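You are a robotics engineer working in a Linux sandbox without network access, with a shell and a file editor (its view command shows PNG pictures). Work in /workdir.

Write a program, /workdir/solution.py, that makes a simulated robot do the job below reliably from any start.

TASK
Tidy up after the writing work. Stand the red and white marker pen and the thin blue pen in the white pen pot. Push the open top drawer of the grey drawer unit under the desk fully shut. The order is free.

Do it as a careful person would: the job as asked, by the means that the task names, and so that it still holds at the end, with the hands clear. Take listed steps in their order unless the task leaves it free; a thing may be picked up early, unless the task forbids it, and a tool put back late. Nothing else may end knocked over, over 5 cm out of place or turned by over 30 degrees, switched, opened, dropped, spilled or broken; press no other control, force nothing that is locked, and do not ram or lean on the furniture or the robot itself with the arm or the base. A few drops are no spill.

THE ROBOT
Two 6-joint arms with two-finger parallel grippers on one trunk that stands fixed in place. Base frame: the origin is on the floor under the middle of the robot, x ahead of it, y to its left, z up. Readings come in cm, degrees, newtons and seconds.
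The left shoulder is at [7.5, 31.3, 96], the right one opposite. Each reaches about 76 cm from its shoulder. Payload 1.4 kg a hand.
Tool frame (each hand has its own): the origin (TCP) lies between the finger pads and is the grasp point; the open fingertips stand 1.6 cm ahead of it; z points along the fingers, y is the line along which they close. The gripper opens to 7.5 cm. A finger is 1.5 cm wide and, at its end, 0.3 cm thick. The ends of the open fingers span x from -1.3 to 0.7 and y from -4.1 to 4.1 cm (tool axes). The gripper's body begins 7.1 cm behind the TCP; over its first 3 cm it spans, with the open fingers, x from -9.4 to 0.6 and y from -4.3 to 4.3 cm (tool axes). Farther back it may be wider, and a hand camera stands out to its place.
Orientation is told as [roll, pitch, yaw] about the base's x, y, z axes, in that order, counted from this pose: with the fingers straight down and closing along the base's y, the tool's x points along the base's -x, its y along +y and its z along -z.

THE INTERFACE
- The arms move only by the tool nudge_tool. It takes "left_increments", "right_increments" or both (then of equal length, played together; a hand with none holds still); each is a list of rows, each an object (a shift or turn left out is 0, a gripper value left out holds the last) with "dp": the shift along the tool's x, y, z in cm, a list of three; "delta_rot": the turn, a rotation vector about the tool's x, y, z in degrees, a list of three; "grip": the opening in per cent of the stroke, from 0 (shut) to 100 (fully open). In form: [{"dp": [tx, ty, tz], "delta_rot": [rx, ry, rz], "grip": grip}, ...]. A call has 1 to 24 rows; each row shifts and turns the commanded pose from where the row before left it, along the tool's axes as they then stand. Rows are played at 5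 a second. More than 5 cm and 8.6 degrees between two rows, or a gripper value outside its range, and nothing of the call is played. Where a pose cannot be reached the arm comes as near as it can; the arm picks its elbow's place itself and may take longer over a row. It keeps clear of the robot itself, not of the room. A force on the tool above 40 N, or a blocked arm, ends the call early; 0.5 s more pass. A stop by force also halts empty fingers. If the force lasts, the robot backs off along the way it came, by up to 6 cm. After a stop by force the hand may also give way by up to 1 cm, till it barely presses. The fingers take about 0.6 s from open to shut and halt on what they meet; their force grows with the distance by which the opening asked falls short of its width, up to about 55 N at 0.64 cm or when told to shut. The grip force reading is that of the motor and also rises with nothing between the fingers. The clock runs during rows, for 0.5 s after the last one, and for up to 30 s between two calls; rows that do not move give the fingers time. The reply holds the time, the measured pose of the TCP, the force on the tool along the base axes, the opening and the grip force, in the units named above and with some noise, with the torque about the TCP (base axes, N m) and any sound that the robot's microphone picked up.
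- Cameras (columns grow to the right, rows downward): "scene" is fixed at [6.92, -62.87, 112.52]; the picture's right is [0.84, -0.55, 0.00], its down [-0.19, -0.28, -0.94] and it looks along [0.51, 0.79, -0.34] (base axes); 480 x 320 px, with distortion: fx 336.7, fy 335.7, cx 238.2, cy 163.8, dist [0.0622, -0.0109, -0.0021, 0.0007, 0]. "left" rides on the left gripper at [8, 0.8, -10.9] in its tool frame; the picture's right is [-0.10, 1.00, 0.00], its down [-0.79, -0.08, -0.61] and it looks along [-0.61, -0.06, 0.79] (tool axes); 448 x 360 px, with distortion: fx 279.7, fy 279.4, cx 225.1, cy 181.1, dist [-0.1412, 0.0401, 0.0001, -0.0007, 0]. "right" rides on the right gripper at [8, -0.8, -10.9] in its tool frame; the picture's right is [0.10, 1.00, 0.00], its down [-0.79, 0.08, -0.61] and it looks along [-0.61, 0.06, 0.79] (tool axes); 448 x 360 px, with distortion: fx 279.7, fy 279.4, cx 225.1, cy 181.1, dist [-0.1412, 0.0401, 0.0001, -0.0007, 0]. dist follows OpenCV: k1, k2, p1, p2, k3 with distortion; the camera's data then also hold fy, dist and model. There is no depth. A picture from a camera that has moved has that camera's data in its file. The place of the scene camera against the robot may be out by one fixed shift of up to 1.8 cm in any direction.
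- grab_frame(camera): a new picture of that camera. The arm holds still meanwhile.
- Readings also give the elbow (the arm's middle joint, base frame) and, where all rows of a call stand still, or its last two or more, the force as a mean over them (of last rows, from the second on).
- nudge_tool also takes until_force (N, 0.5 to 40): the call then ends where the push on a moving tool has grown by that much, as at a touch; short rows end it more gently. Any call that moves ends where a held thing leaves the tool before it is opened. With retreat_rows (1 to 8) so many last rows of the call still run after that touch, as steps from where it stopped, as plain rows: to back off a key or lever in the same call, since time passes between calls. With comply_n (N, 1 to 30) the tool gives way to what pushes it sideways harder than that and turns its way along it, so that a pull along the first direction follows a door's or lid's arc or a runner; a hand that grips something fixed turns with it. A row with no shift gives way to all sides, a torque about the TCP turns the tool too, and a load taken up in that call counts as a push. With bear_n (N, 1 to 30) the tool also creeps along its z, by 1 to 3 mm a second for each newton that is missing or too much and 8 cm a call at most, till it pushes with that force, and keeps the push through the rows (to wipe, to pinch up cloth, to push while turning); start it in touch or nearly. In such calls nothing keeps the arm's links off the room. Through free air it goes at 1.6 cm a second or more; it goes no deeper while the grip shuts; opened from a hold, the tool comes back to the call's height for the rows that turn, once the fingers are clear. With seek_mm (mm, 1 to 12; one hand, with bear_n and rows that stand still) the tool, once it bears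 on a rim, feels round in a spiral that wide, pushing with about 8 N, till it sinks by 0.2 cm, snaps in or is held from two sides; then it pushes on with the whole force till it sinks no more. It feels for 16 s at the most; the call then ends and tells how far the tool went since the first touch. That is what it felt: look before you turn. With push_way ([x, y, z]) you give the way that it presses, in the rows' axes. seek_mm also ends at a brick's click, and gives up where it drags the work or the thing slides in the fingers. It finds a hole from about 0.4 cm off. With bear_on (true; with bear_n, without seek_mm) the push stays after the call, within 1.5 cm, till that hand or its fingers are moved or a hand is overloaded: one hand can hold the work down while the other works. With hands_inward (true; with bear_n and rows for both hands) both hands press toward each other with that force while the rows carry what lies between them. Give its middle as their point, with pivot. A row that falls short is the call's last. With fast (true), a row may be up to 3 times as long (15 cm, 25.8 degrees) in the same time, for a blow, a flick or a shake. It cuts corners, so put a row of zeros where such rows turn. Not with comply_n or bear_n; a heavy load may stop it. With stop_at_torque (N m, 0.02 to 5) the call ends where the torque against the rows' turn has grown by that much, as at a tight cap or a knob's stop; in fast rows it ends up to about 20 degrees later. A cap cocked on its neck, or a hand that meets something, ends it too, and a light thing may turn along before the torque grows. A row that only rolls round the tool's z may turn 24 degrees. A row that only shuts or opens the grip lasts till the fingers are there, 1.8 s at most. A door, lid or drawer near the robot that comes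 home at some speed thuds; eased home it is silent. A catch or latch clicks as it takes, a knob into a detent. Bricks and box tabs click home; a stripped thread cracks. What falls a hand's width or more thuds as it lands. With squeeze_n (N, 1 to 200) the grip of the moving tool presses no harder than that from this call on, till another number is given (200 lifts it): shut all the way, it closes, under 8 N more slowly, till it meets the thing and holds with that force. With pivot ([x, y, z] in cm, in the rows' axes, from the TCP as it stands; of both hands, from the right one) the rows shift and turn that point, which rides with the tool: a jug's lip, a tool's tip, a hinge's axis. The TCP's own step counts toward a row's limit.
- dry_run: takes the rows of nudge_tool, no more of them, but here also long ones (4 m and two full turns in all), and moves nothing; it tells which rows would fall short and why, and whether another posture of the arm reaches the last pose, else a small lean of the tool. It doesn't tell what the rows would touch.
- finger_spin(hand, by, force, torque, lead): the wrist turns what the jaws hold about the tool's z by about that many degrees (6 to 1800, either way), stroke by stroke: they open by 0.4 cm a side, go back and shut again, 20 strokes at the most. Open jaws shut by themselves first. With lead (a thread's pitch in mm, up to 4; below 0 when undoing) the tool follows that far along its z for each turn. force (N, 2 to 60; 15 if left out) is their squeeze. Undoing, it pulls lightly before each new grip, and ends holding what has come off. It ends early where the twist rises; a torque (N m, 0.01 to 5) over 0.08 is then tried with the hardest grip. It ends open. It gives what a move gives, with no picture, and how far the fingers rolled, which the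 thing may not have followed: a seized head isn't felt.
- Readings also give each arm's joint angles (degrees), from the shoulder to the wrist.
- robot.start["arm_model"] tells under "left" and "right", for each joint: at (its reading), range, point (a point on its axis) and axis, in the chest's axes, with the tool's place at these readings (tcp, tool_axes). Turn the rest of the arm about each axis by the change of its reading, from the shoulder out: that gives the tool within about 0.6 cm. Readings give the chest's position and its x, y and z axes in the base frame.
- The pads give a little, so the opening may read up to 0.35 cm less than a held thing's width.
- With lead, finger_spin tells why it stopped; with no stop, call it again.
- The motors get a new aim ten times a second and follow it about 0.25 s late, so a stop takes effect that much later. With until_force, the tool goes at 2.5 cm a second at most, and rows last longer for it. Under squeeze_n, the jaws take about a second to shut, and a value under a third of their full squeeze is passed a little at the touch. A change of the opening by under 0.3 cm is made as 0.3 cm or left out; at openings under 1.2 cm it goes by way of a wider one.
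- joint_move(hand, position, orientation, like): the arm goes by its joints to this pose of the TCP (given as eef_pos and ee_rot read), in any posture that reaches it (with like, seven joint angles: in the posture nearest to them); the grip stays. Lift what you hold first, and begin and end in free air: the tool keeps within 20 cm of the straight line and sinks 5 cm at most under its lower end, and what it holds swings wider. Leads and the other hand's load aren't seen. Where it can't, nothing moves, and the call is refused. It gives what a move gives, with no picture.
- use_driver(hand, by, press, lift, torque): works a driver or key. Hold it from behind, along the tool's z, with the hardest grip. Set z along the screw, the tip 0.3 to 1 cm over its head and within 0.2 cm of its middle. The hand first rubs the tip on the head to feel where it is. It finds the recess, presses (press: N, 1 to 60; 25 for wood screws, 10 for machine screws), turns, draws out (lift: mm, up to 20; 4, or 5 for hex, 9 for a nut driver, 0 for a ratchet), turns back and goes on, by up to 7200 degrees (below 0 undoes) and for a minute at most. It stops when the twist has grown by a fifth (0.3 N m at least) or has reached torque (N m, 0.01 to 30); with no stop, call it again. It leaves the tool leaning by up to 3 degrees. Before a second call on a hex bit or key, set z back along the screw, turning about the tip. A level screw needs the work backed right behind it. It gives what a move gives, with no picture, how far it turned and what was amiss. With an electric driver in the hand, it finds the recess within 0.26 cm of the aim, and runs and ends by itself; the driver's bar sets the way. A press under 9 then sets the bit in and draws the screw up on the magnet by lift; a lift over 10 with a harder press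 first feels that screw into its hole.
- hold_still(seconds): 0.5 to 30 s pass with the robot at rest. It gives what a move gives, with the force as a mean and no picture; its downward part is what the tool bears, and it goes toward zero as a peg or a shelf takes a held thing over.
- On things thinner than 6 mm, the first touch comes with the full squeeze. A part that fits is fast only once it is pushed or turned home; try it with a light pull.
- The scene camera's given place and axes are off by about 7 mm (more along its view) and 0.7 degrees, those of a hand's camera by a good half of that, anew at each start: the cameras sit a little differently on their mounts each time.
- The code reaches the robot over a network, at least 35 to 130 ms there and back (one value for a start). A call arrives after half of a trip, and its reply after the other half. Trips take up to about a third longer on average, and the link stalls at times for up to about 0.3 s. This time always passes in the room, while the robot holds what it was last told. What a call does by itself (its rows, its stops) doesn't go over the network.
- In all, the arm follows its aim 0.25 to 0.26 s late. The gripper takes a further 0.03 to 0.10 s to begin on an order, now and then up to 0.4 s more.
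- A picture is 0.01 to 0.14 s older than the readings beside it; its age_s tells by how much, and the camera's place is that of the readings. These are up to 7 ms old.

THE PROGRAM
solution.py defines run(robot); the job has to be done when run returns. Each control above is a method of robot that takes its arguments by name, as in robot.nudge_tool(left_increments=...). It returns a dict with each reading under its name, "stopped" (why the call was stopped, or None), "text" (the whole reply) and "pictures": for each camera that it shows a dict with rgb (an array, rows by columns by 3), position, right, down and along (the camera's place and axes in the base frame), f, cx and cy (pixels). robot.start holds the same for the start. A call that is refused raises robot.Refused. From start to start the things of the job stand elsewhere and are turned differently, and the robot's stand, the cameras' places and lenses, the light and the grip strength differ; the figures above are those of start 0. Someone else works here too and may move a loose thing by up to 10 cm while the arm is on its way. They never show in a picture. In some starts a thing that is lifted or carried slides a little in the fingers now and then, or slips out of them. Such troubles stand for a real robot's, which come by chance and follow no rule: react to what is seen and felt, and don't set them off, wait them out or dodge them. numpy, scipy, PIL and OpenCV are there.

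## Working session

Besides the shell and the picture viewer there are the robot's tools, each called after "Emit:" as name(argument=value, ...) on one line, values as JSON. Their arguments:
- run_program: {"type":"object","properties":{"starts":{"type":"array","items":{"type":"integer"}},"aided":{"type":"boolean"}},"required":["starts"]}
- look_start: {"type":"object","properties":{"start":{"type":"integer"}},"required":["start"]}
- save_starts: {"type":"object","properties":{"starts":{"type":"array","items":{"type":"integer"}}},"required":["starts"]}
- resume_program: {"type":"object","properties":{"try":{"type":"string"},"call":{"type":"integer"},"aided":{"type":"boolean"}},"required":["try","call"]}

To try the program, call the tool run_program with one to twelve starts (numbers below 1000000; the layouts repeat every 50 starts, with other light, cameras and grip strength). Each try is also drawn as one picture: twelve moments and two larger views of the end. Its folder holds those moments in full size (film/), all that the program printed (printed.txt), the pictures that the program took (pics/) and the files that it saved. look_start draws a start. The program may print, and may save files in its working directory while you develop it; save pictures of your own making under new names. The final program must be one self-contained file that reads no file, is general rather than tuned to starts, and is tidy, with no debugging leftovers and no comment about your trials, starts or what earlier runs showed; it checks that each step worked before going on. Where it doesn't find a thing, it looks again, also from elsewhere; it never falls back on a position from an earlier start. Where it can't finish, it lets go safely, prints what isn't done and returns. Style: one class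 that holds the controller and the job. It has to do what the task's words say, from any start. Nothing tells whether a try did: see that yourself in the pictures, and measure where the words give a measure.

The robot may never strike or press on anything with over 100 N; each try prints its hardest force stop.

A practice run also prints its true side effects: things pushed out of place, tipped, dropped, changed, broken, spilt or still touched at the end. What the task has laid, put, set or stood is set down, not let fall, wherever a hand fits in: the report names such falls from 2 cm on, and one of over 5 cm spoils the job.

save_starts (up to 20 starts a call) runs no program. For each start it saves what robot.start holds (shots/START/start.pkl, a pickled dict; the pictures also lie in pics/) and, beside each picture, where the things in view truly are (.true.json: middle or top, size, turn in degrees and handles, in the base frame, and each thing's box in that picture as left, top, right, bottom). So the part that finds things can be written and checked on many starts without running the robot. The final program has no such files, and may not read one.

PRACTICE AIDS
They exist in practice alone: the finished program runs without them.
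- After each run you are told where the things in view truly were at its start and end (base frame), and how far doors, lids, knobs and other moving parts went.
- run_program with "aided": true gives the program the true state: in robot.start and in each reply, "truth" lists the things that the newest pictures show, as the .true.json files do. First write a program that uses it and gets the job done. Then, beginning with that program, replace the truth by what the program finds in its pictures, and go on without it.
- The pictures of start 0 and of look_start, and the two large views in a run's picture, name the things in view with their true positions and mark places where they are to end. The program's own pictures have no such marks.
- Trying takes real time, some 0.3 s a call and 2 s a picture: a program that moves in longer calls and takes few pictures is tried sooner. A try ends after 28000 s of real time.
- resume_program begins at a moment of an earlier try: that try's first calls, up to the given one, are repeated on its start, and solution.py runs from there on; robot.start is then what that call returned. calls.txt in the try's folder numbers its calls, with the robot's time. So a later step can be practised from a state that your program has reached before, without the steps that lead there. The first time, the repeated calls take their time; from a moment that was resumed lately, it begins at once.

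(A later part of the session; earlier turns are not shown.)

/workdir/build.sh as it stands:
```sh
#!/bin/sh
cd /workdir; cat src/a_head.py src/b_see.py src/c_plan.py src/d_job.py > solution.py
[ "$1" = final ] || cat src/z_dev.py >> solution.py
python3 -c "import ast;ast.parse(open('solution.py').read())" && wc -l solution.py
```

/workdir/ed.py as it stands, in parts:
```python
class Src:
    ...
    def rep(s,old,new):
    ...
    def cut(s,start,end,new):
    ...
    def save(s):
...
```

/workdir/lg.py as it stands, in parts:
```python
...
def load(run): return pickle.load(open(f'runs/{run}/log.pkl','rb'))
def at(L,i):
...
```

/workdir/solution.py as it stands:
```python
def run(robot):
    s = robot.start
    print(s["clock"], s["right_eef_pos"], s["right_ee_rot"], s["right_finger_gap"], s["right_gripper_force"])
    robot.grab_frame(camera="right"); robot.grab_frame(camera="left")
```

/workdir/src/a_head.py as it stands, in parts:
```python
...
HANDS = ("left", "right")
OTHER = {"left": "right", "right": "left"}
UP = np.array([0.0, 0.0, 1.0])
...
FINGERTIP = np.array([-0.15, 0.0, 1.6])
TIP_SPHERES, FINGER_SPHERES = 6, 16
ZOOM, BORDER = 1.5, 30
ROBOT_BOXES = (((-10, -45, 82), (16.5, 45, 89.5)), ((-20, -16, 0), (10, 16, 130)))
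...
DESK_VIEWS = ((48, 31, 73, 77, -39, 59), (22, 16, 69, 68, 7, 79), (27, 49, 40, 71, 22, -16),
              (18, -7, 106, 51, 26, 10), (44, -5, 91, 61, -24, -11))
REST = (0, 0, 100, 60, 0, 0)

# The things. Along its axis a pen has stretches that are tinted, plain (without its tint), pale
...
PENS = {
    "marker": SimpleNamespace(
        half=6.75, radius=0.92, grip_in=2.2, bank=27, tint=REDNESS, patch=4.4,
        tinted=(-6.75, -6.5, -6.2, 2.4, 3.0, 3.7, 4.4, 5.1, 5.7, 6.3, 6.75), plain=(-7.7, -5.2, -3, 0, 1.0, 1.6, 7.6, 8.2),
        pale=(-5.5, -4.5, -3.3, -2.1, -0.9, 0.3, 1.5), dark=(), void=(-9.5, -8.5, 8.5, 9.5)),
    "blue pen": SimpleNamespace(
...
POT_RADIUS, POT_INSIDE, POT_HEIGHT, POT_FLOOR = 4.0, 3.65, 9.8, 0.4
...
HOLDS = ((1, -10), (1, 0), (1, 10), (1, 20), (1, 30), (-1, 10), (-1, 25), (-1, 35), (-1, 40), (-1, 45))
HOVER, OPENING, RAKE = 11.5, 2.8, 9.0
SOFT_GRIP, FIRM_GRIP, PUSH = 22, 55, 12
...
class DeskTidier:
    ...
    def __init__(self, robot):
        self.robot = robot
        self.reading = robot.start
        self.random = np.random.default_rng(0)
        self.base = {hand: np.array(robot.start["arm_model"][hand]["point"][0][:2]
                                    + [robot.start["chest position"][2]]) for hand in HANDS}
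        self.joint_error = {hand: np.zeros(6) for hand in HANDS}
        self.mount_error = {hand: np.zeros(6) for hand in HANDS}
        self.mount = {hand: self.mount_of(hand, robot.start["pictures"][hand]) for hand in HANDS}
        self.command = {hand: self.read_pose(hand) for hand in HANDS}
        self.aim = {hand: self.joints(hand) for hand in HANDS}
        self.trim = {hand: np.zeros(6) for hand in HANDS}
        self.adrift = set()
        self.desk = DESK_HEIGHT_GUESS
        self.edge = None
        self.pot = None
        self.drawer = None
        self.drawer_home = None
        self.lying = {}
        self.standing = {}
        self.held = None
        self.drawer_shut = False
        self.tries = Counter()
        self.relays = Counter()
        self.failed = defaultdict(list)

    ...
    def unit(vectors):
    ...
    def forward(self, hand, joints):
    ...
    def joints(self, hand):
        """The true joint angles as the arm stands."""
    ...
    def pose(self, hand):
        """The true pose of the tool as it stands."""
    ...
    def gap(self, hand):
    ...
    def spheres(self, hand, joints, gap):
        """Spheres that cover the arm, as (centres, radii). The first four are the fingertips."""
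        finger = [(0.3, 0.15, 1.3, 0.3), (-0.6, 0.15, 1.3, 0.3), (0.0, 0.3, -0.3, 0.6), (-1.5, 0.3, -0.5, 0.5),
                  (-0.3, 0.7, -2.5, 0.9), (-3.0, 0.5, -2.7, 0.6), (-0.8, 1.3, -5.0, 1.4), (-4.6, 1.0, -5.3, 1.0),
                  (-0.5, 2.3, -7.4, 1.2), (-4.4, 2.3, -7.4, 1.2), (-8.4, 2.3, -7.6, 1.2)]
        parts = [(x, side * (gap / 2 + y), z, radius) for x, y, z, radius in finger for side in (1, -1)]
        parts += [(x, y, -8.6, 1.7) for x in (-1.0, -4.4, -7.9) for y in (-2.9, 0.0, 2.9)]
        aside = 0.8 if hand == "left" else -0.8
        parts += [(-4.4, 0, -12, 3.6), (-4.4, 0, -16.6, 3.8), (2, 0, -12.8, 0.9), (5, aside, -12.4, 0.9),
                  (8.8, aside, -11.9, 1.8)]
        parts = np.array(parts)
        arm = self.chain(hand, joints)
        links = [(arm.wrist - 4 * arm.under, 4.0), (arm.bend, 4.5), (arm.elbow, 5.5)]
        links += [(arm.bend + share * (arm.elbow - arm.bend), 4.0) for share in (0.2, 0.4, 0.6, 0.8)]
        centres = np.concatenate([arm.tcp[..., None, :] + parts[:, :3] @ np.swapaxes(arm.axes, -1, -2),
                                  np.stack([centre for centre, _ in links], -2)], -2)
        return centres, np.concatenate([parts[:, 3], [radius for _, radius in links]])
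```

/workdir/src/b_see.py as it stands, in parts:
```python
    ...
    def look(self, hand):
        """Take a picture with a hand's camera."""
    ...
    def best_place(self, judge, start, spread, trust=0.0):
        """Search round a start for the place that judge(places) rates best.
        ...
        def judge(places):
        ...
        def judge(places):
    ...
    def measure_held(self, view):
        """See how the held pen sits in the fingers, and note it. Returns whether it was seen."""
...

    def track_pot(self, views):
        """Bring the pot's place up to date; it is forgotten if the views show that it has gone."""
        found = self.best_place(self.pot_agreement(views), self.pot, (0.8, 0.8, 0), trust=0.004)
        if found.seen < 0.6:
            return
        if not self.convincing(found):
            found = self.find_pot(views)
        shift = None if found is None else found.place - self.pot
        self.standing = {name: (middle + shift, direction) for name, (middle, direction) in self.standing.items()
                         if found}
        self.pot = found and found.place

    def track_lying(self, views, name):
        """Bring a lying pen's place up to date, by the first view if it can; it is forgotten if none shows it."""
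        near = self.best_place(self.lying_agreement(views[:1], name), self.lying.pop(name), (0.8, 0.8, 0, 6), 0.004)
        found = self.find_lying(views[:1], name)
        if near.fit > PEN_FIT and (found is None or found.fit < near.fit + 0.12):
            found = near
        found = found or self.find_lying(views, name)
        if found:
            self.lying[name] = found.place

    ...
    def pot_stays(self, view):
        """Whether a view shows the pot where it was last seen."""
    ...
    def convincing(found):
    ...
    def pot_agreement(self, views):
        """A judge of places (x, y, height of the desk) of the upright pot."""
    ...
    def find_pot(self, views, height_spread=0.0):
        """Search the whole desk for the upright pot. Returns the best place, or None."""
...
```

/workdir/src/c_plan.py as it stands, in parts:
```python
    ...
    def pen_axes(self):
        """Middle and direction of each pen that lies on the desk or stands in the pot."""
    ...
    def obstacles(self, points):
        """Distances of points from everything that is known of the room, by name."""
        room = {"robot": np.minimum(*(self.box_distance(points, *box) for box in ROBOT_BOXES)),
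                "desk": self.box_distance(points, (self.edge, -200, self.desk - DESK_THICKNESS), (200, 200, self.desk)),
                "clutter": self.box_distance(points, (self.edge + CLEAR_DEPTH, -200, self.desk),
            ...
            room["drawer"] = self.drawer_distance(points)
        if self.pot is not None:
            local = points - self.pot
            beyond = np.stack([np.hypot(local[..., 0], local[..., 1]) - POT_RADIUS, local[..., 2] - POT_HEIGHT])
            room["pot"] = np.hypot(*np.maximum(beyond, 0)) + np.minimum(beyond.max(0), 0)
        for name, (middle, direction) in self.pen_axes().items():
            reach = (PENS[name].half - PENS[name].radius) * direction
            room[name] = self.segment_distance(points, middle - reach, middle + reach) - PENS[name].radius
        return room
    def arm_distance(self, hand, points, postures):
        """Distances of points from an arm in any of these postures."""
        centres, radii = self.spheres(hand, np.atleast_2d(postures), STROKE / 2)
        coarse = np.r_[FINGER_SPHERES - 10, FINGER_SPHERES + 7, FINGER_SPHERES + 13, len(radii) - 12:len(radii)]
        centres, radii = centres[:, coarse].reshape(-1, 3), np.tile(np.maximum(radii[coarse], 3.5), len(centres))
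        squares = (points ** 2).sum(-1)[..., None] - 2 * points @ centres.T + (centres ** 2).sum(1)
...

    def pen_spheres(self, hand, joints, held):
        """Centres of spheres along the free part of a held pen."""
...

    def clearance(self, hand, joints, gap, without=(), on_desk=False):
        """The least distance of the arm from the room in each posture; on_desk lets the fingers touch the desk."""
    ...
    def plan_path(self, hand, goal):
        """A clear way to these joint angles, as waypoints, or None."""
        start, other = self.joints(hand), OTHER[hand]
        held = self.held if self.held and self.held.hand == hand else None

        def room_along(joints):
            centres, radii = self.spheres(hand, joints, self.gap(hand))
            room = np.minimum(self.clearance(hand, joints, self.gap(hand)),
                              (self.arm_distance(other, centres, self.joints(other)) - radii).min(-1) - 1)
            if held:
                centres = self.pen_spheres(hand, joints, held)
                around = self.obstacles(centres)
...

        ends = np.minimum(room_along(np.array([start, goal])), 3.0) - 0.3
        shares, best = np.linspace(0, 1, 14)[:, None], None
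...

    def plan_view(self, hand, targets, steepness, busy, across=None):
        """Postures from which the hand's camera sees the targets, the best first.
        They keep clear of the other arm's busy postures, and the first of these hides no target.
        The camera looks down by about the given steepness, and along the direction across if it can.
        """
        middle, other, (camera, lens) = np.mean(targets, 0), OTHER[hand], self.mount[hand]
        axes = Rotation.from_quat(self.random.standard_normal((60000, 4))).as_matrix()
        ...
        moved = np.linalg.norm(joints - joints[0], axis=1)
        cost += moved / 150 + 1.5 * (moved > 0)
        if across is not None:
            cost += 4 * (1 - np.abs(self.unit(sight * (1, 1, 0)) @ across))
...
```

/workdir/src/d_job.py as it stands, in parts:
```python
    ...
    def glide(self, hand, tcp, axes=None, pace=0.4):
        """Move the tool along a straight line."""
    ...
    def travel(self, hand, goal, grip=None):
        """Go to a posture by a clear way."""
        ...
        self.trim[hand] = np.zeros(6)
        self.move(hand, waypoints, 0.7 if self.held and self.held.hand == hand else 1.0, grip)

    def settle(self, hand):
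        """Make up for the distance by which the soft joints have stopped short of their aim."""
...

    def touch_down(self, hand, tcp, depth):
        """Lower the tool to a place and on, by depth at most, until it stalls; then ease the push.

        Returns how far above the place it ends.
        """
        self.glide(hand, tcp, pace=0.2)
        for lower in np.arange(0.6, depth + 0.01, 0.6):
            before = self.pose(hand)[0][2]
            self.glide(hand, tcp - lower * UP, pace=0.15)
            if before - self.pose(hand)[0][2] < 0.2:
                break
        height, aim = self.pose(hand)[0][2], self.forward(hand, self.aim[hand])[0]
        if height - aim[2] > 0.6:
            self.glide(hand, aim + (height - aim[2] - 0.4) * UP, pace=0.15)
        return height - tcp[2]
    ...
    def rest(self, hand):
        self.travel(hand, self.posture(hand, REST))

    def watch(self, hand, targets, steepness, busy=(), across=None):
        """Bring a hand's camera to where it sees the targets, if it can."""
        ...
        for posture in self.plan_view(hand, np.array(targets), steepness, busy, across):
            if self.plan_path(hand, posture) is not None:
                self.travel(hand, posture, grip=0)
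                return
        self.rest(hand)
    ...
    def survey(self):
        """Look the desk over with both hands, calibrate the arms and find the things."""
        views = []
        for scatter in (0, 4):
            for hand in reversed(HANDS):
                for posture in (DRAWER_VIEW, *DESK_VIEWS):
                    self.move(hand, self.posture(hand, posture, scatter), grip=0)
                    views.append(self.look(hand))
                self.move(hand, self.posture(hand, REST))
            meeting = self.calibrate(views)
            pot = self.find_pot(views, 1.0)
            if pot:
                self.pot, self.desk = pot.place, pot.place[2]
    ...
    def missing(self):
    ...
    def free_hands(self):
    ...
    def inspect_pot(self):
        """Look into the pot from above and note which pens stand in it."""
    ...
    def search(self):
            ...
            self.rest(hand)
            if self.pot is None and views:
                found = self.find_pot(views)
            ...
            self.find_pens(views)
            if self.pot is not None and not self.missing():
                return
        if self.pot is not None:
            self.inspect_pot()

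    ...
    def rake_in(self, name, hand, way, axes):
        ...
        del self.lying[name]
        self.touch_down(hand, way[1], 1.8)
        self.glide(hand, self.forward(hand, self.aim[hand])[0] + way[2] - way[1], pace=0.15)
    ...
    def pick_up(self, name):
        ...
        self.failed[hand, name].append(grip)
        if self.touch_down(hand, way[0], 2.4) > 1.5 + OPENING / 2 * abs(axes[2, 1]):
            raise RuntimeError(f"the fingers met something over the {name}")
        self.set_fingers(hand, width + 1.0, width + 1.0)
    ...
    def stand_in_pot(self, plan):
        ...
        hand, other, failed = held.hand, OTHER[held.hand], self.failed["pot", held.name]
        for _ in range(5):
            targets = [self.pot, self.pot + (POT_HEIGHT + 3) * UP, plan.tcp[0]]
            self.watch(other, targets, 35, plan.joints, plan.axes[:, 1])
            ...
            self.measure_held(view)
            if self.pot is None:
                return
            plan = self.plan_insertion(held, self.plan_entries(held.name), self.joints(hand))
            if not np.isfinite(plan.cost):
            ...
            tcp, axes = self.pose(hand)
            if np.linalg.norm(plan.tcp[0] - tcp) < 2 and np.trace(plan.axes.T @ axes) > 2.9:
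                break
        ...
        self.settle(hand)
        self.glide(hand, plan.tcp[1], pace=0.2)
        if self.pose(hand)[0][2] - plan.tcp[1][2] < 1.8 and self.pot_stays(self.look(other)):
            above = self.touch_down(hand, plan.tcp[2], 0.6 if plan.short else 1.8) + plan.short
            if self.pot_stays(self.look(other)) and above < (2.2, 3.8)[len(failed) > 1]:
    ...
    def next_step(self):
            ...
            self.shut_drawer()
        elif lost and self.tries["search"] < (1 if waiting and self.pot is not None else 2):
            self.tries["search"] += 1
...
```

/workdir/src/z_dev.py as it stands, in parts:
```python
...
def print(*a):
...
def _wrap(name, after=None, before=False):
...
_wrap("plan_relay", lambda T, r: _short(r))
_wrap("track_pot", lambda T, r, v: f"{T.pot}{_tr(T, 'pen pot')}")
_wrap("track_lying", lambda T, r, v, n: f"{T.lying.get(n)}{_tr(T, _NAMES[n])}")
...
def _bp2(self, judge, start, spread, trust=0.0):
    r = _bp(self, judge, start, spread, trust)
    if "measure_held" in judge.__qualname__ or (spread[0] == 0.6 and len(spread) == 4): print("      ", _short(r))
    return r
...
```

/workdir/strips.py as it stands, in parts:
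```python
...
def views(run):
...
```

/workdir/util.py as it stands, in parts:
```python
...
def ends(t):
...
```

```bash
cd /workdir && grep -n "" runs/016_start15/trace.txt | cut -c1-260 | sed -n 1,140p
```

```text
1:   calibrate: 1196 [ 0.6  0.3 -0.8 -0.8 -1.1 -1.6] [ 0.5  0.7 -2.2 -0.1 -1.4 -0.3]
2:   find_drawer: {place=[36.3  3.7 58.6] fit=0.88 worst=0.16 seen=1.00}
3:   find_lying: marker 12 {place=[ 64.8  24.8  76.2 248.2] fit=0.99 worst=0.68 seen=1.00}
4:   find_lying: blue pen 12 {place=[67.7 -8.  76.2 58.1] fit=0.81 worst=0.65 seen=1.00}
5:   survey: pot [69.5  6.  76.2] TRUE [69.2, 6.1, 80.9] 115.0 edge 49.59999999999991 drawer [36.3  3.7 58.6] marker [ 64.8  24.8  76.2 248.2] TRUE [63.7, 24.8, 76.9] -115.0 blue pen [67.7 -8.  76.2 58.1] TRUE [66.9, -8.2, 76.5] 59.0
6:[42] >> shut_drawer ()
7:   settle: trim [-0.1  0.6  0.2 -0.7  0.  -0.2] tcp [31.5 16.1 54.9] off [0.  0.  0.1] F [1.7, 0.9, 2.1] gap 0.0 gf 41.8
8:   send left 52 rows {'until_force': 17} -> None tcp [59.6 15.8 53. ] off [-1.3 -0.1 -1.2] F [-5.1, 0.8, 6.4] gap 0.0 gf 41.6 joints [ -17.5  106.    72.9  -57.4   22.5 -112.4]
9:   send left 72 rows {'until_force': 12} -> stopped in row 9 (left hand): the force on the tool changed by as much tcp [63.  15.9 53.4] off [0. 0. 0.] F [2.6, -1.3, -4.3] gap 0.0 gf 41.8 joints [ -16.1  108.7   62.1  -50.7   21.4 -111.7]
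10:   send left 46 rows {'until_force': 12} -> stopped in row 7 (left hand): the force on the tool changed by as much tcp [63.2 15.8 53.6] off [0. 0. 0.] F [1.6, -1.2, -2.3] gap 0.0 gf 42.8 joints [ -16.1  108.7   61.8  -50.8   21.4 -111.7]
11:   send left 45 rows {'until_force': 18} -> stopped in row 8 (left hand): the force on the tool changed by as much tcp [63.2 15.9 53.6] off [0. 0. 0.] F [2.2, -1.4, -2.7] gap 0.0 gf 42.7 joints [ -16.1  108.9   61.6  -51.    21.6 -111.8]
12:   anchor: left set() tcp [45.7 16.5 53.7] off [-0.2  0.1 -0.1] F [-0.1, 0.4, 1.9] gap 0.0 gf 42.1
13:   look #12 left
14:   find_drawer: None
15:[112] >> pick_up (marker)
16:   plan_grip: (left,[  1.    1.   20.  -10.8   0. ],0.75)
17:   look #13 left
18:   look #14 right
19:   track_pot: [70.   6.  76.2] TRUE [69.2, 6.1, 80.9] 115.0
20:   find_lying: marker 1 {place=[ 64.5  24.8  76.2 245. ] fit=1.06 worst=0.74 seen=1.00}
21:   track_lying: [ 64.5  24.9  76.2 245.2] TRUE [63.7, 24.8, 76.9] -115.0
22:   settle: trim [-0.2  0.6 -0.1 -0.   0.3 -0.3] tcp [61.9 20.8 80.7] off [ 0.  -0.  -0.2] F [1.3, 0.0, 0.9] gap 4.65 gf 0.0
23:   look #15 left
24:       {place=[ 64.6  24.9  76.2 246.3] fit=0.68 worst=0.59 seen=0.73}
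25:   still_lies: True [ 64.5  24.9  76.2 245.2] TRUE [63.7, 24.8, 76.9] -115.0
26:   touch_down: -0.05 tcp [62.  20.6 78.2] off [-0.3  0.   0.6] F [-7.0, 3.5, 3.0] gap 4.65 gf 0.2
27:   set_fingers: tcp [62.2 20.5 78.1] off [-0.1 -0.   0.4] F [-4.0, 2.4, 2.9] gap 2.86 gf 0.3
28:   set_fingers: tcp [62.4 20.5 78.1] off [ 0.1 -0.1  0.5] F [-1.3, 1.0, 2.1] gap 2.26 gf 0.1
29:   set_fingers: tcp [62.6 20.7 78. ] off [0.3 0.1 1.6] F [0.3, -0.9, 4.1] gap 1.9 gf 17.6
30:   set_fingers: tcp [62.6 20.6 77.9] off [0.3 0.1 1.6] F [-6.4, 1.7, 4.2] gap 1.85 gf 58.3
31:[140] >> stand_in_pot ()
32:   insertion cost 2.3 short 0.0 up [ 0.  0. 57.] joints [-20.8  46.7  61.1   2.3   0.7  -0.3]
33:   settle: trim [-0.3  0.3  1.  -1.  -0.1 -0.2] tcp [ 69.1   6.3 100.2] off [0.  0.  0.3] F [0.1, 0.5, 2.2] gap 1.85 gf 57.9
34:   look #16 right
35:   track_pot: [69.9  5.9 76.2] TRUE [69.2, 6.1, 80.9] 115.0
36:       {place=[-0.4 -0.1 -2. ] fit=0.65 worst=0.65 seen=0.36}
37:       {place=[-0.4  0.4 -4.7] fit=0.55 worst=0.55 seen=0.45}
38:   measure_held: True dtip [-0.5  0.   0.3] swing -2 middle [70.2  5.9 95.9] up [-2.1  0.6 57. ] TRUE [69.4, 6.0, 95.3] 168.0
39:   settle: trim [-0.3  0.3  1.  -1.  -0.1 -0.2] tcp [68.9  6.2 98.4] off [-0.  -0.  -0.1] F [-7.7, 3.5, 0.8] gap 1.85 gf 57.5
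40:   look #17 right
41:   track_pot: [69.9  5.8 76.2] TRUE [69.2, 6.1, 80.9] 115.0
42:   touch_down: 0.23 tcp [69.   6.1 88. ] off [ 0.1 -0.2  0.4] F [2.2, -0.8, 1.4] gap 1.85 gf 58.6
43:   look #18 right
44:   track_pot: [69.9  5.9 76.2] TRUE [69.2, 6.1, 80.9] 115.0
45:[158] >> let_go ()
46:   set_fingers: tcp [68.9  6.1 87.7] off [-0.1 -0.1  0.1] F [-1.6, -0.1, 0.4] gap 3.35 gf 0.1
47:[166] >> inspect_pot ()
48:   look #19 left
49:   look #20 right
50:   track_pot: [69.8  5.8 76.2] TRUE [69.2, 6.1, 80.9] 115.0
51:   find_lying: marker 2 None
52:   find_standing: marker {place=[ 0.1  0.  -0.1 -0.2  1. ] fit=0.69 worst=0.72 seen=1.00} TRUE [69.1, 5.9, 83.1] -28.0
53:[170] >> pick_up (blue pen)
54:   plan_grip: (right,[-1. -1. 40. -4.  0.],1.16)
55:   look #21 right
56:   look #22 left
57:   track_pot: [70.   5.7 76.2] TRUE [69.2, 6.1, 80.9] 115.0
58:   find_lying: blue pen 1 {place=[ 65.6 -11.8  76.2 242.5] fit=0.68 worst=0.62 seen=1.00}
59:   track_lying: [68.1 -7.5 76.2 59.6] TRUE [66.9, -8.2, 76.5] 59.0
60:   settle: trim [ 0.1  1.4 -0.3 -0.2  0.1  0.2] tcp [ 65.1 -12.2  80.4] off [ 0.  -0.1 -0.2] F [6.1, 0.3, 0.9] gap 3.8 gf 0.1
61:   look #23 right
62:       {place=[68.4 -6.9 76.2 56.6] fit=0.53 worst=0.52 seen=1.00}
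63:   still_lies: True [68.1 -7.5 76.2 59.6] TRUE [66.9, -8.2, 76.5] 59.0
64:   touch_down: 0.14 tcp [ 65.3 -12.1  78.1] off [0.1 0.  0.4] F [-2.0, -0.2, 2.8] gap 3.8 gf 0.9
65:   set_fingers: tcp [ 65.  -11.9  78. ] off [-0.2  0.2  0.3] F [-5.0, -0.8, 3.4] gap 2.0 gf 0.8
66:   set_fingers: tcp [ 65.1 -11.9  78. ] off [-0.2  0.2  0.3] F [-7.4, -2.0, 3.2] gap 1.12 gf 18.8
67:   set_fingers: tcp [ 65.3 -11.8  78. ] off [0.1 0.3 0.3] F [-4.6, -1.4, 2.7] gap 1.09 gf 51.4
68:   plan_relay: {cost=3.52 place=[ 60.6 -18.   76.2  75. ] grip=[-1. -1. 40.  0.  0.]}
69:[198] >> lay_down ()
70:   settle: trim [-0.3 -0.3 -0.9  0.4  1.  -0.3] tcp [ 59.1 -23.2  82.1] off [-0.1 -0.   0. ] F [-0.8, 1.6, -2.4] gap 1.09 gf 51.6
71:   touch_down: 0.05 tcp [ 59.7 -23.4  78. ] off [ 0.5 -0.2  0.4] F [0.8, 1.1, -0.9] gap 1.09 gf 52.0
72:[214] >> let_go ()
73:   set_fingers: tcp [ 59.5 -23.3  78. ] off [ 0.3 -0.1  0.5] F [3.2, 0.0, -0.9] gap 2.5 gf 0.0
74:[219] >> pick_up (blue pen)
75:   plan_grip: (right,[-1.  1. 20. -4.  0.],0.20)
76:   look #24 right
77:   look #25 left
78:   track_pot: [70.   6.3 76.2] TRUE [69.2, 6.1, 80.9] 115.0
79:   find_lying: blue pen 1 {place=[ 60.5 -18.4  76.2  74.3] fit=0.87 worst=0.66 seen=1.00}
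80:   track_lying: [ 60.5 -18.4  76.2  74.4] TRUE [59.9, -18.6, 76.5] 74.0
81:   settle: trim [-0.1  1.1 -0.  -0.2  0.7 -0.1] tcp [ 59.  -22.7  80.9] off [0.  0.  0.1] F [4.7, 0.8, 1.5] gap 3.8 gf 0.1
82:   look #26 right
83:       {place=[ 60.8 -18.6  76.2  73. ] fit=0.82 worst=0.69 seen=1.00}
84:   still_lies: True [ 60.5 -18.4  76.2  74.4] TRUE [59.9, -18.6, 76.5] 74.0
85:   touch_down: -0.03 tcp [ 59.1 -22.8  78.1] off [-0.1 -0.1  0.6] F [-3.9, 0.7, 3.0] gap 3.8 gf 0.2
86:   set_fingers: tcp [ 59.1 -22.7  78. ] off [-0.1 -0.   0.5] F [-5.5, 0.3, 3.8] gap 2.0 gf 1.0
87:   set_fingers: tcp [ 59.2 -22.7  78. ] off [-0.   0.   0.5] F [-5.8, 0.5, 3.5] gap 1.04 gf 26.8
88:   set_fingers: tcp [ 59.2 -22.7  78. ] off [-0.  -0.   0.5] F [-5.0, -0.1, 3.1] gap 1.01 gf 54.1
89:[246] >> stand_in_pot ()
90:   insertion cost 2.3 short 0.0 up [-0.  0. 57.] joints [29.4 57.2 41.6 11.3  0.5 -0.2]
91:   settle: trim [ 0.1  1.6 -1.9  0.4 -0.2  0.2] tcp [67.2  4.7 99.9] off [ 0.  -0.  -0.3] F [-9.8, -5.6, -1.7] gap 0.86 gf 46.1
92:   look #27 left
93:   track_pot: [69.7  6.1 76.2] TRUE [69.2, 6.1, 80.9] 115.0
94:       {place=[0.6 0.1 0.1] fit=0.66 worst=0.66 seen=0.60}
95:       {place=[0.6 0.1 0. ] fit=0.65 worst=0.65 seen=0.60}
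96:   measure_held: True dtip [0.6 0.  0.1] swing 0 middle [68.3  5.3 94.8] up [ 0.2  0.3 57. ] TRUE [67.6, 5.4, 94.8] 6.0
97:   settle: trim [ 0.1 -0.8  0.1 -0.3 -0.2  0.7] tcp [66.   4.4 99.5] off [ 0.1 -0.   0.1] F [6.1, 3.4, -0.3] gap 0.86 gf 46.2
98:Setback: the blue pen did not go down into the pot.
99:[269] >> stand_in_pot ()
100:   insertion cost 3.1 short 0.0 up [-6.  -3.5 56.6] joints [ 20.   61.3  37.2   9.2  37.8 -14.6]
101:   settle: trim [-0.2  1.  -0.6 -0.1  0.3 -0. ] tcp [ 67.7   2.5 100.4] off [-0.1  0.1 -0.1] F [-5.0, -1.4, -0.2] gap 0.86 gf 46.3
102:   look #28 left
103:   track_pot: [69.4  6.1 76.2] TRUE [69.2, 6.1, 80.9] 115.0
104:       {place=[ 0.2 -0.   0.1] fit=0.65 worst=0.65 seen=0.60}
105:       {place=[ 0.4 -0.1  0.9] fit=0.64 worst=0.64 seen=0.60}
106:   measure_held: True dtip [0.8 0.  0.2] swing 0 middle [68.9  3.9 95.2] up [-5.7 -3.2 56.6] TRUE [67.8, 4.3, 95.6] 33.0
107:   settle: trim [-0.3 -1.   0.8 -1.1  0.5  0.6] tcp [67.5  2.3 99.3] off [ 0.  -0.1 -0.2] F [4.7, 2.5, -0.6] gap 0.86 gf 46.2
108:Setback: the blue pen did not go down into the pot.
109:[284] >> stand_in_pot ()
110:   insertion cost 3.6 short 0.0 up [-6.  -3.5 56.6] joints [ 39.1  58.7  41.8   6.7 -36.9  14.2]
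111:   settle: trim [ 0.1 -0.  -0.1 -0.  -0.2  0.6] tcp [ 65.2   6.3 100.7] off [ 0. -0.  0.] F [5.1, 2.9, 0.6] gap 0.86 gf 46.5
112:   look #29 left
113:   track_pot: [69.8  6.1 76.2] TRUE [69.2, 6.1, 80.9] 115.0
114:       {place=[-0.1  0.  -0.1] fit=0.60 worst=0.60 seen=0.60}
115:       {place=[-0.  -0.1  0.9] fit=0.61 worst=0.61 seen=0.60}
116:   measure_held: True dtip [0.7 0.  0.1] swing 0 middle [67.   6.6 95.7] up [-6.2 -3.5 56.6] TRUE [66.4, 6.6, 95.9] 22.0
117:   settle: trim [ 0.2  1.1 -0.6  0.4 -0.4  1. ] tcp [65.1  6.5 99.1] off [ 0. -0.  0.] F [0.0, -0.4, 1.1] gap 0.86 gf 46.0
118:   look #30 left
119:   track_pot: [69.8  6.1 76.2] TRUE [69.2, 6.1, 80.9] 115.0
120:   touch_down: -0.40 tcp [65.9  7.2 87.9] off [-0.1  0.1  0.2] F [-2.8, -2.5, 1.8] gap 0.86 gf 46.1
121:   look #31 left
122:   track_pot: [69.6  6.4 76.2] TRUE [69.2, 6.1, 80.9] 115.0
123:[302] >> let_go ()
124:   set_fingers: tcp [65.9  7.2 87.7] off [-0.1  0.  -0.1] F [-2.0, -1.2, 0.9] gap 2.47 gf 0.1
125:[310] >> inspect_pot ()
126:   look #32 left
127:   look #33 right
128:   track_pot: [69.9  5.9 76.2] TRUE [69.2, 6.1, 80.9] 115.0
129:   find_lying: marker 2 None
130:   find_lying: blue pen 2 None
131:   find_standing: marker {place=[ 0.3 -1.6  0.1 -0.5  1. ] fit=0.68 worst=0.68 seen=0.86} TRUE [69.2, 5.7, 83.2] -46.0
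132:   find_standing: blue pen {place=[ 2.   3.3 -2.7 -0.7 -1. ] fit=0.59 worst=0.45 seen=1.00} TRUE [68.1, 6.6, 82.4] 44.0
133:Done: both pens stand in the pot, the drawer is shut.
```

```bash
cd /workdir && cat > /tmp/p1.py <<'EOF'
from ed import Src
S=Src()
S.rep('''        links = [(arm.wrist - 4 * arm.under, 4.0), (arm.bend, 4.5), (arm.elbow, 5.5)]
''','''        links = [(arm.wrist - 4 * arm.under, 4.0), (arm.wrist - 7.8 * arm.under, 3.7), (arm.bend, 4.5),
                 (arm.elbow, 5.5)]
''')
S.rep('''        coarse = np.r_[FINGER_SPHERES - 10, FINGER_SPHERES + 7, FINGER_SPHERES + 13, len(radii) - 12:len(radii)]
''','''        coarse = np.r_[COARSE_SPHERES, HAND_SPHERES:len(radii)]
''')
S.rep('''TIP_SPHERES, FINGER_SPHERES = 6, 16
''','''TIP_SPHERES, FINGER_SPHERES, HAND_SPHERES, COARSE_SPHERES = 6, 16, 31, (6, 23, 29)
''')
S.rep('''REST = (0, 0, 100, 60, 0, 0)
''','''REST, REST_OVER_DESK = (0, 0, 100, 60, 0, 0), (0, 36, 55, 72, 0, 0)
''')
S.rep('''        self.pot = None
        self.drawer = None
''','''        self.pot = None
        self.pot_was = None
        self.drawer = None
''')
S.cut('''    def track_pot(self, views):''','''    def track_lying(''','''    def track_pot(self, views):
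        """Bring the pot's place up to date; it is forgotten if it has clearly gone. Returns whether it was seen."""
        near = self.best_place(self.pot_agreement(views), self.pot, (0.8, 0.8, 0), trust=0.004)
        found = near if self.convincing(near) else self.find_pot(views)
        if found:
            self.standing = {name: (middle + found.place - self.pot, direction)
                             for name, (middle, direction) in self.standing.items()}
            self.pot = found.place
        elif near.seen >= 0.6 and near.fit < 0.7:
            self.pot, self.pot_was, self.standing = None, self.pot, {}
        return found is not None

''')
S.cut('''        if self.pot is not None:
            local = points - self.pot
            beyond''','''        for name, (middle, direction) in self.pen_axes().items():
            reach''','''        pot, doubt = (self.pot_was, MOVED) if self.pot is None else (self.pot, 0)
        if pot is not None:
            local = points - pot
            beyond = np.stack([np.hypot(local[..., 0], local[..., 1]) - POT_RADIUS - doubt,
                               local[..., 2] - POT_HEIGHT - doubt / 2])
            room["pot"] = np.hypot(*np.maximum(beyond, 0)) + np.minimum(beyond.max(0), 0)
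''')
S.rep('''HOVER, OPENING, RAKE = 11.5, 2.8, 9.0''','''HOVER, OPENING, RAKE, MOVED = 11.5, 2.8, 9.0, 10.0''')
S.cut('''    def pen_spheres(''','''    def clearance(''','''    def pen_clearance(self, joints):
        """The least distance of the held pen from the room in each posture, and from being over the desk's edge.

        The pot is also given room for a pen that swings down in the fingers.
        """
        held, other = self.held, OTHER[self.held.hand]
        tcp, axes = self.forward(held.hand, joints)
        way, closing, length = axes @ held.way, axes[..., 1], (held.tip - FINGERTIP) @ held.way
        tip, hanging = tcp + axes @ held.tip, self.unit(closing * closing[..., 2:] - UP)
        shaft = tip[..., None, :] - np.linspace(0.5, 2 * PENS[held.name].half - 0.5, 7)[:, None] * way[..., None, :]
        swung = np.stack([tip + length * (share * self.unit(way + pull * hanging) - way)
                          for pull in (0.5, 1.5, 20) for share in (0.6, 1)], -2)
        room = [*self.obstacles(shaft).values(), self.arm_distance(other, shaft, self.joints(other)),
                shaft[..., 3:4, 0] - self.edge + 1]
        room += [np.maximum(apart, 1.4) for name, apart in self.obstacles(swung).items()
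                 if name == "pot" or name in self.standing]
        return np.min([apart.min(-1) for apart in room], 0) - 0.9

''')
S.cut('''        start, other = self.joints(hand), OTHER[hand]
        held = self.held if''','''        ends = np.minimum(room_along''','''        start, other = self.joints(hand), OTHER[hand]

        def room_along(joints):
            centres, radii = self.spheres(hand, joints, self.gap(hand))
            room = np.minimum(self.clearance(hand, joints, self.gap(hand)),
                              (self.arm_distance(other, centres, self.joints(other)) - radii).min(-1) - 2)
            return room if hand in self.free_hands() else np.minimum(room, self.pen_clearance(joints))

''')
S.rep('''    def plan_view(self, hand, targets, steepness, busy, across=None):''','''    def plan_view(self, hand, targets, steepness, busy, across, anew):''')
S.rep('''        The camera looks down by about the given steepness, and along the direction across if it can.
''','''        The camera looks down by about the given steepness, and along the direction across if it can.
        With anew, it leaves the place where it is.
''')
S.rep('''        cost += moved / 150 + 1.5 * (moved > 0)
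''','''        cost += moved / 150 + 1.5 * (moved > 0) + 8 * anew * np.exp(-np.linalg.norm(eyes - eyes[0], axis=1) / 10)
''')
S.cut('''    def watch(self''','''            if self.plan_path(hand, posture) is not None:
                self.travel(hand, posture, grip=0)
                return''','''    def watch(self, hand, targets, steepness, busy=(), across=None, anew=False):
        """Bring a hand's camera to where it sees the targets, if it can."""
        busy = busy if len(busy) else [self.joints(OTHER[hand])]
        for posture in self.plan_view(hand, np.array(targets), steepness, busy, across, anew):
''')
S.rep('''        self.travel(hand, self.posture(hand, REST))

''','''        self.travel(hand, self.posture(hand, REST if hand in self.free_hands() else REST_OVER_DESK))

''')
S.rep('''0.7 if self.held and self.held.hand == hand else 1.0, grip)''','''1.0 if hand in self.free_hands() else 0.7, grip)''')
S.cut('''    def touch_down(self''','''        height, aim = self.pose''','''    def touch_down(self, hand, tcp, depth):
        """Lower the tool to a place and on, until it stalls or is that depth below it; then ease the push.

        Returns how far above the place it ends.
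        """
        self.glide(hand, tcp, pace=0.2)
        for lower in np.arange(0.6, depth + 3, 0.6):
            before = self.pose(hand)[0][2]
            if before < tcp[2] - depth + 0.3:
                break
            self.glide(hand, tcp - lower * UP, pace=0.15)
            if before - self.pose(hand)[0][2] < 0.2:
                break
''')
S.cut('''        views = []
        for hand in self.free_hands():
            self.rest(hand)
        for hand in self.free_hands():
            for angles''','''            if self.pot is None and views:''','''        views = []
        for hand in sorted(HANDS, key=lambda hand: hand not in self.free_hands()):
            self.rest(hand)
        for hand in self.free_hands():
            for angles in DESK_VIEWS[::-1]:
                with contextlib.suppress(RuntimeError):
                    self.travel(hand, self.posture(hand, angles, 3 * (self.tries["search"] > 1)), grip=0)
                    views.append(self.look(hand))
            self.rest(hand)
''')
S.rep('''            if self.pot is not None and not self.missing():
                return
        if self.pot is not None:
            self.inspect_pot()''','''            if self.pot is not None and not self.missing():
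                return
        if self.pot is not None:
            self.inspect_pot()''')
S.cut('''        for _ in range(5):
            targets = [self.pot, self.pot + (POT_HEIGHT + 3)''','''            if self.pot is None:
                return
            plan = self.plan_insertion''','''        seen = True
        for attempt in range(6):
            targets = [self.pot, self.pot + (POT_HEIGHT + 3) * UP, plan.tcp[0]]
            self.watch(other, targets, 35, plan.joints, plan.axes[:, 1], anew=not seen)
            self.travel(hand, plan.joints[0])
            self.settle(hand)
            view = self.look(other)
            seen = self.track_pot([view]) or attempt > 1
            self.measure_held(view)
''')
S.rep('''            if np.linalg.norm(plan.tcp[0] - tcp) < 2 and np.trace''','''            if seen and np.linalg.norm(plan.tcp[0] - tcp) < 2 and np.trace''')
S.rep('''        self.glide(hand, plan.tcp[1], pace=0.2)
        if self.pose(hand)[0][2] - plan.tcp[1][2] < 1.8 and self.pot_stays(self.look(other)):
            above = self.touch_down(hand, plan.tcp[2], 0.6 if plan.short else 1.8) + plan.short''','''        if self.touch_down(hand, plan.tcp[1], -0.5) < 1.8 and self.pot_stays(self.look(other)):
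            above = self.touch_down(hand, plan.tcp[2], 0.3 if plan.short else 1.5) + plan.short''')
S.rep('''(1 if waiting and self.pot is not None else 2):''','''(1 if waiting and self.pot is not None else 3):''')
S.rep('''self.touch_down(hand, way[1], 1.8)''','''self.touch_down(hand, way[1], 1.5)''')
S.rep('''self.touch_down(hand, way[0], 2.4) > 1.5''','''self.touch_down(hand, way[0], 2.0) > 1.5''')
S.rep('''        self.touch_down(hand, way[0], 2.4)
''','''        self.touch_down(hand, way[0], 2.0)
''')
S.rep('''_wrap("track_pot", lambda T, r, v: f"{T.pot}''','''_wrap("track_pot", lambda T, r, v: f"{r} {T.pot}''')
S.rep('''if "measure_held" in judge.__qualname__ or''','''if "measure_held" in judge.__qualname__ or ("pot_agreement" in judge.__qualname__ and trust) or''')
S.save()
EOF
python3 /tmp/p1.py 2>&1 || PYTHONPATH=/workdir python3 /tmp/p1.py; ./build.sh
```

```text
1541 solution.py
```

```bash
cd /workdir && grep -c "pot_was" solution.py && cat > /tmp/q.py <<'EOF'
import sys; sys.path.insert(0,'/workdir')
from lg import *
import time
L=load('016_start18')
for i in range(12,len(L)):
    T,v,tr=at(L,i)
    if T.held: break
T.pot_was=None
print(i,T.held.hand)
for a in M.DESK_VIEWS:
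    for rest in (M.REST,M.REST_OVER_DESK):
        j=T.posture('right',a); c,r=T.spheres('right',j,0)
        print(a,T.forward('right',j)[0],(T.arm_distance('left',c,T.posture('left',rest))-r).min(), T.forward('left',T.posture('left',rest))[0])
t=time.time(); p=T.plan_path(T.held.hand,T.posture(T.held.hand,M.REST_OVER_DESK)); print(p,time.time()-t)
EOF
python3 /tmp/q.py
```

```text
3
21 left
(48, 31, 73, 77, -39, 59) [36.97 -6.11 95.84] 17.18468721938158 [36.5  30.49 99.85]
(48, 31, 73, 77, -39, 59) [36.97 -6.11 95.84] 18.445636114136985 [50.13 30.76 98.48]
(22, 16, 69, 68, 7, 79) [ 43.47  -7.52 108.84] 28.95214532150825 [36.5  30.49 99.85]
(22, 16, 69, 68, 7, 79) [ 43.47  -7.52 108.84] 28.889212584750087 [50.13 30.76 98.48]
(27, 49, 40, 71, 22, -16) [48.3  -2.14 96.84] 26.54878413194055 [36.5  30.49 99.85]
(27, 49, 40, 71, 22, -16) [48.3  -2.14 96.84] 25.554062611045754 [50.13 30.76 98.48]
(18, -7, 106, 51, 26, 10) [ 33.12 -12.28 103.72] 38.44234211826369 [36.5  30.49 99.85]
(18, -7, 106, 51, 26, 10) [ 33.12 -12.28 103.72] 38.79709197753918 [50.13 30.76 98.48]
(44, -5, 91, 61, -24, -11) [ 34.24 -12.47 109.12] 28.845356117343616 [36.5  30.49 99.85]
(44, -5, 91, 61, -24, -11) [ 34.24 -12.47 109.12] 29.46827851160926 [50.13 30.76 98.48]
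[[-16.87  46.84  44.81  63.13  37.09  75.38]
 [-11.02  44.48  49.72  67.29  21.9   44.97]
 [  1.12  36.41  54.53  74.26  -1.01   2.44]] 0.5407092571258545
```

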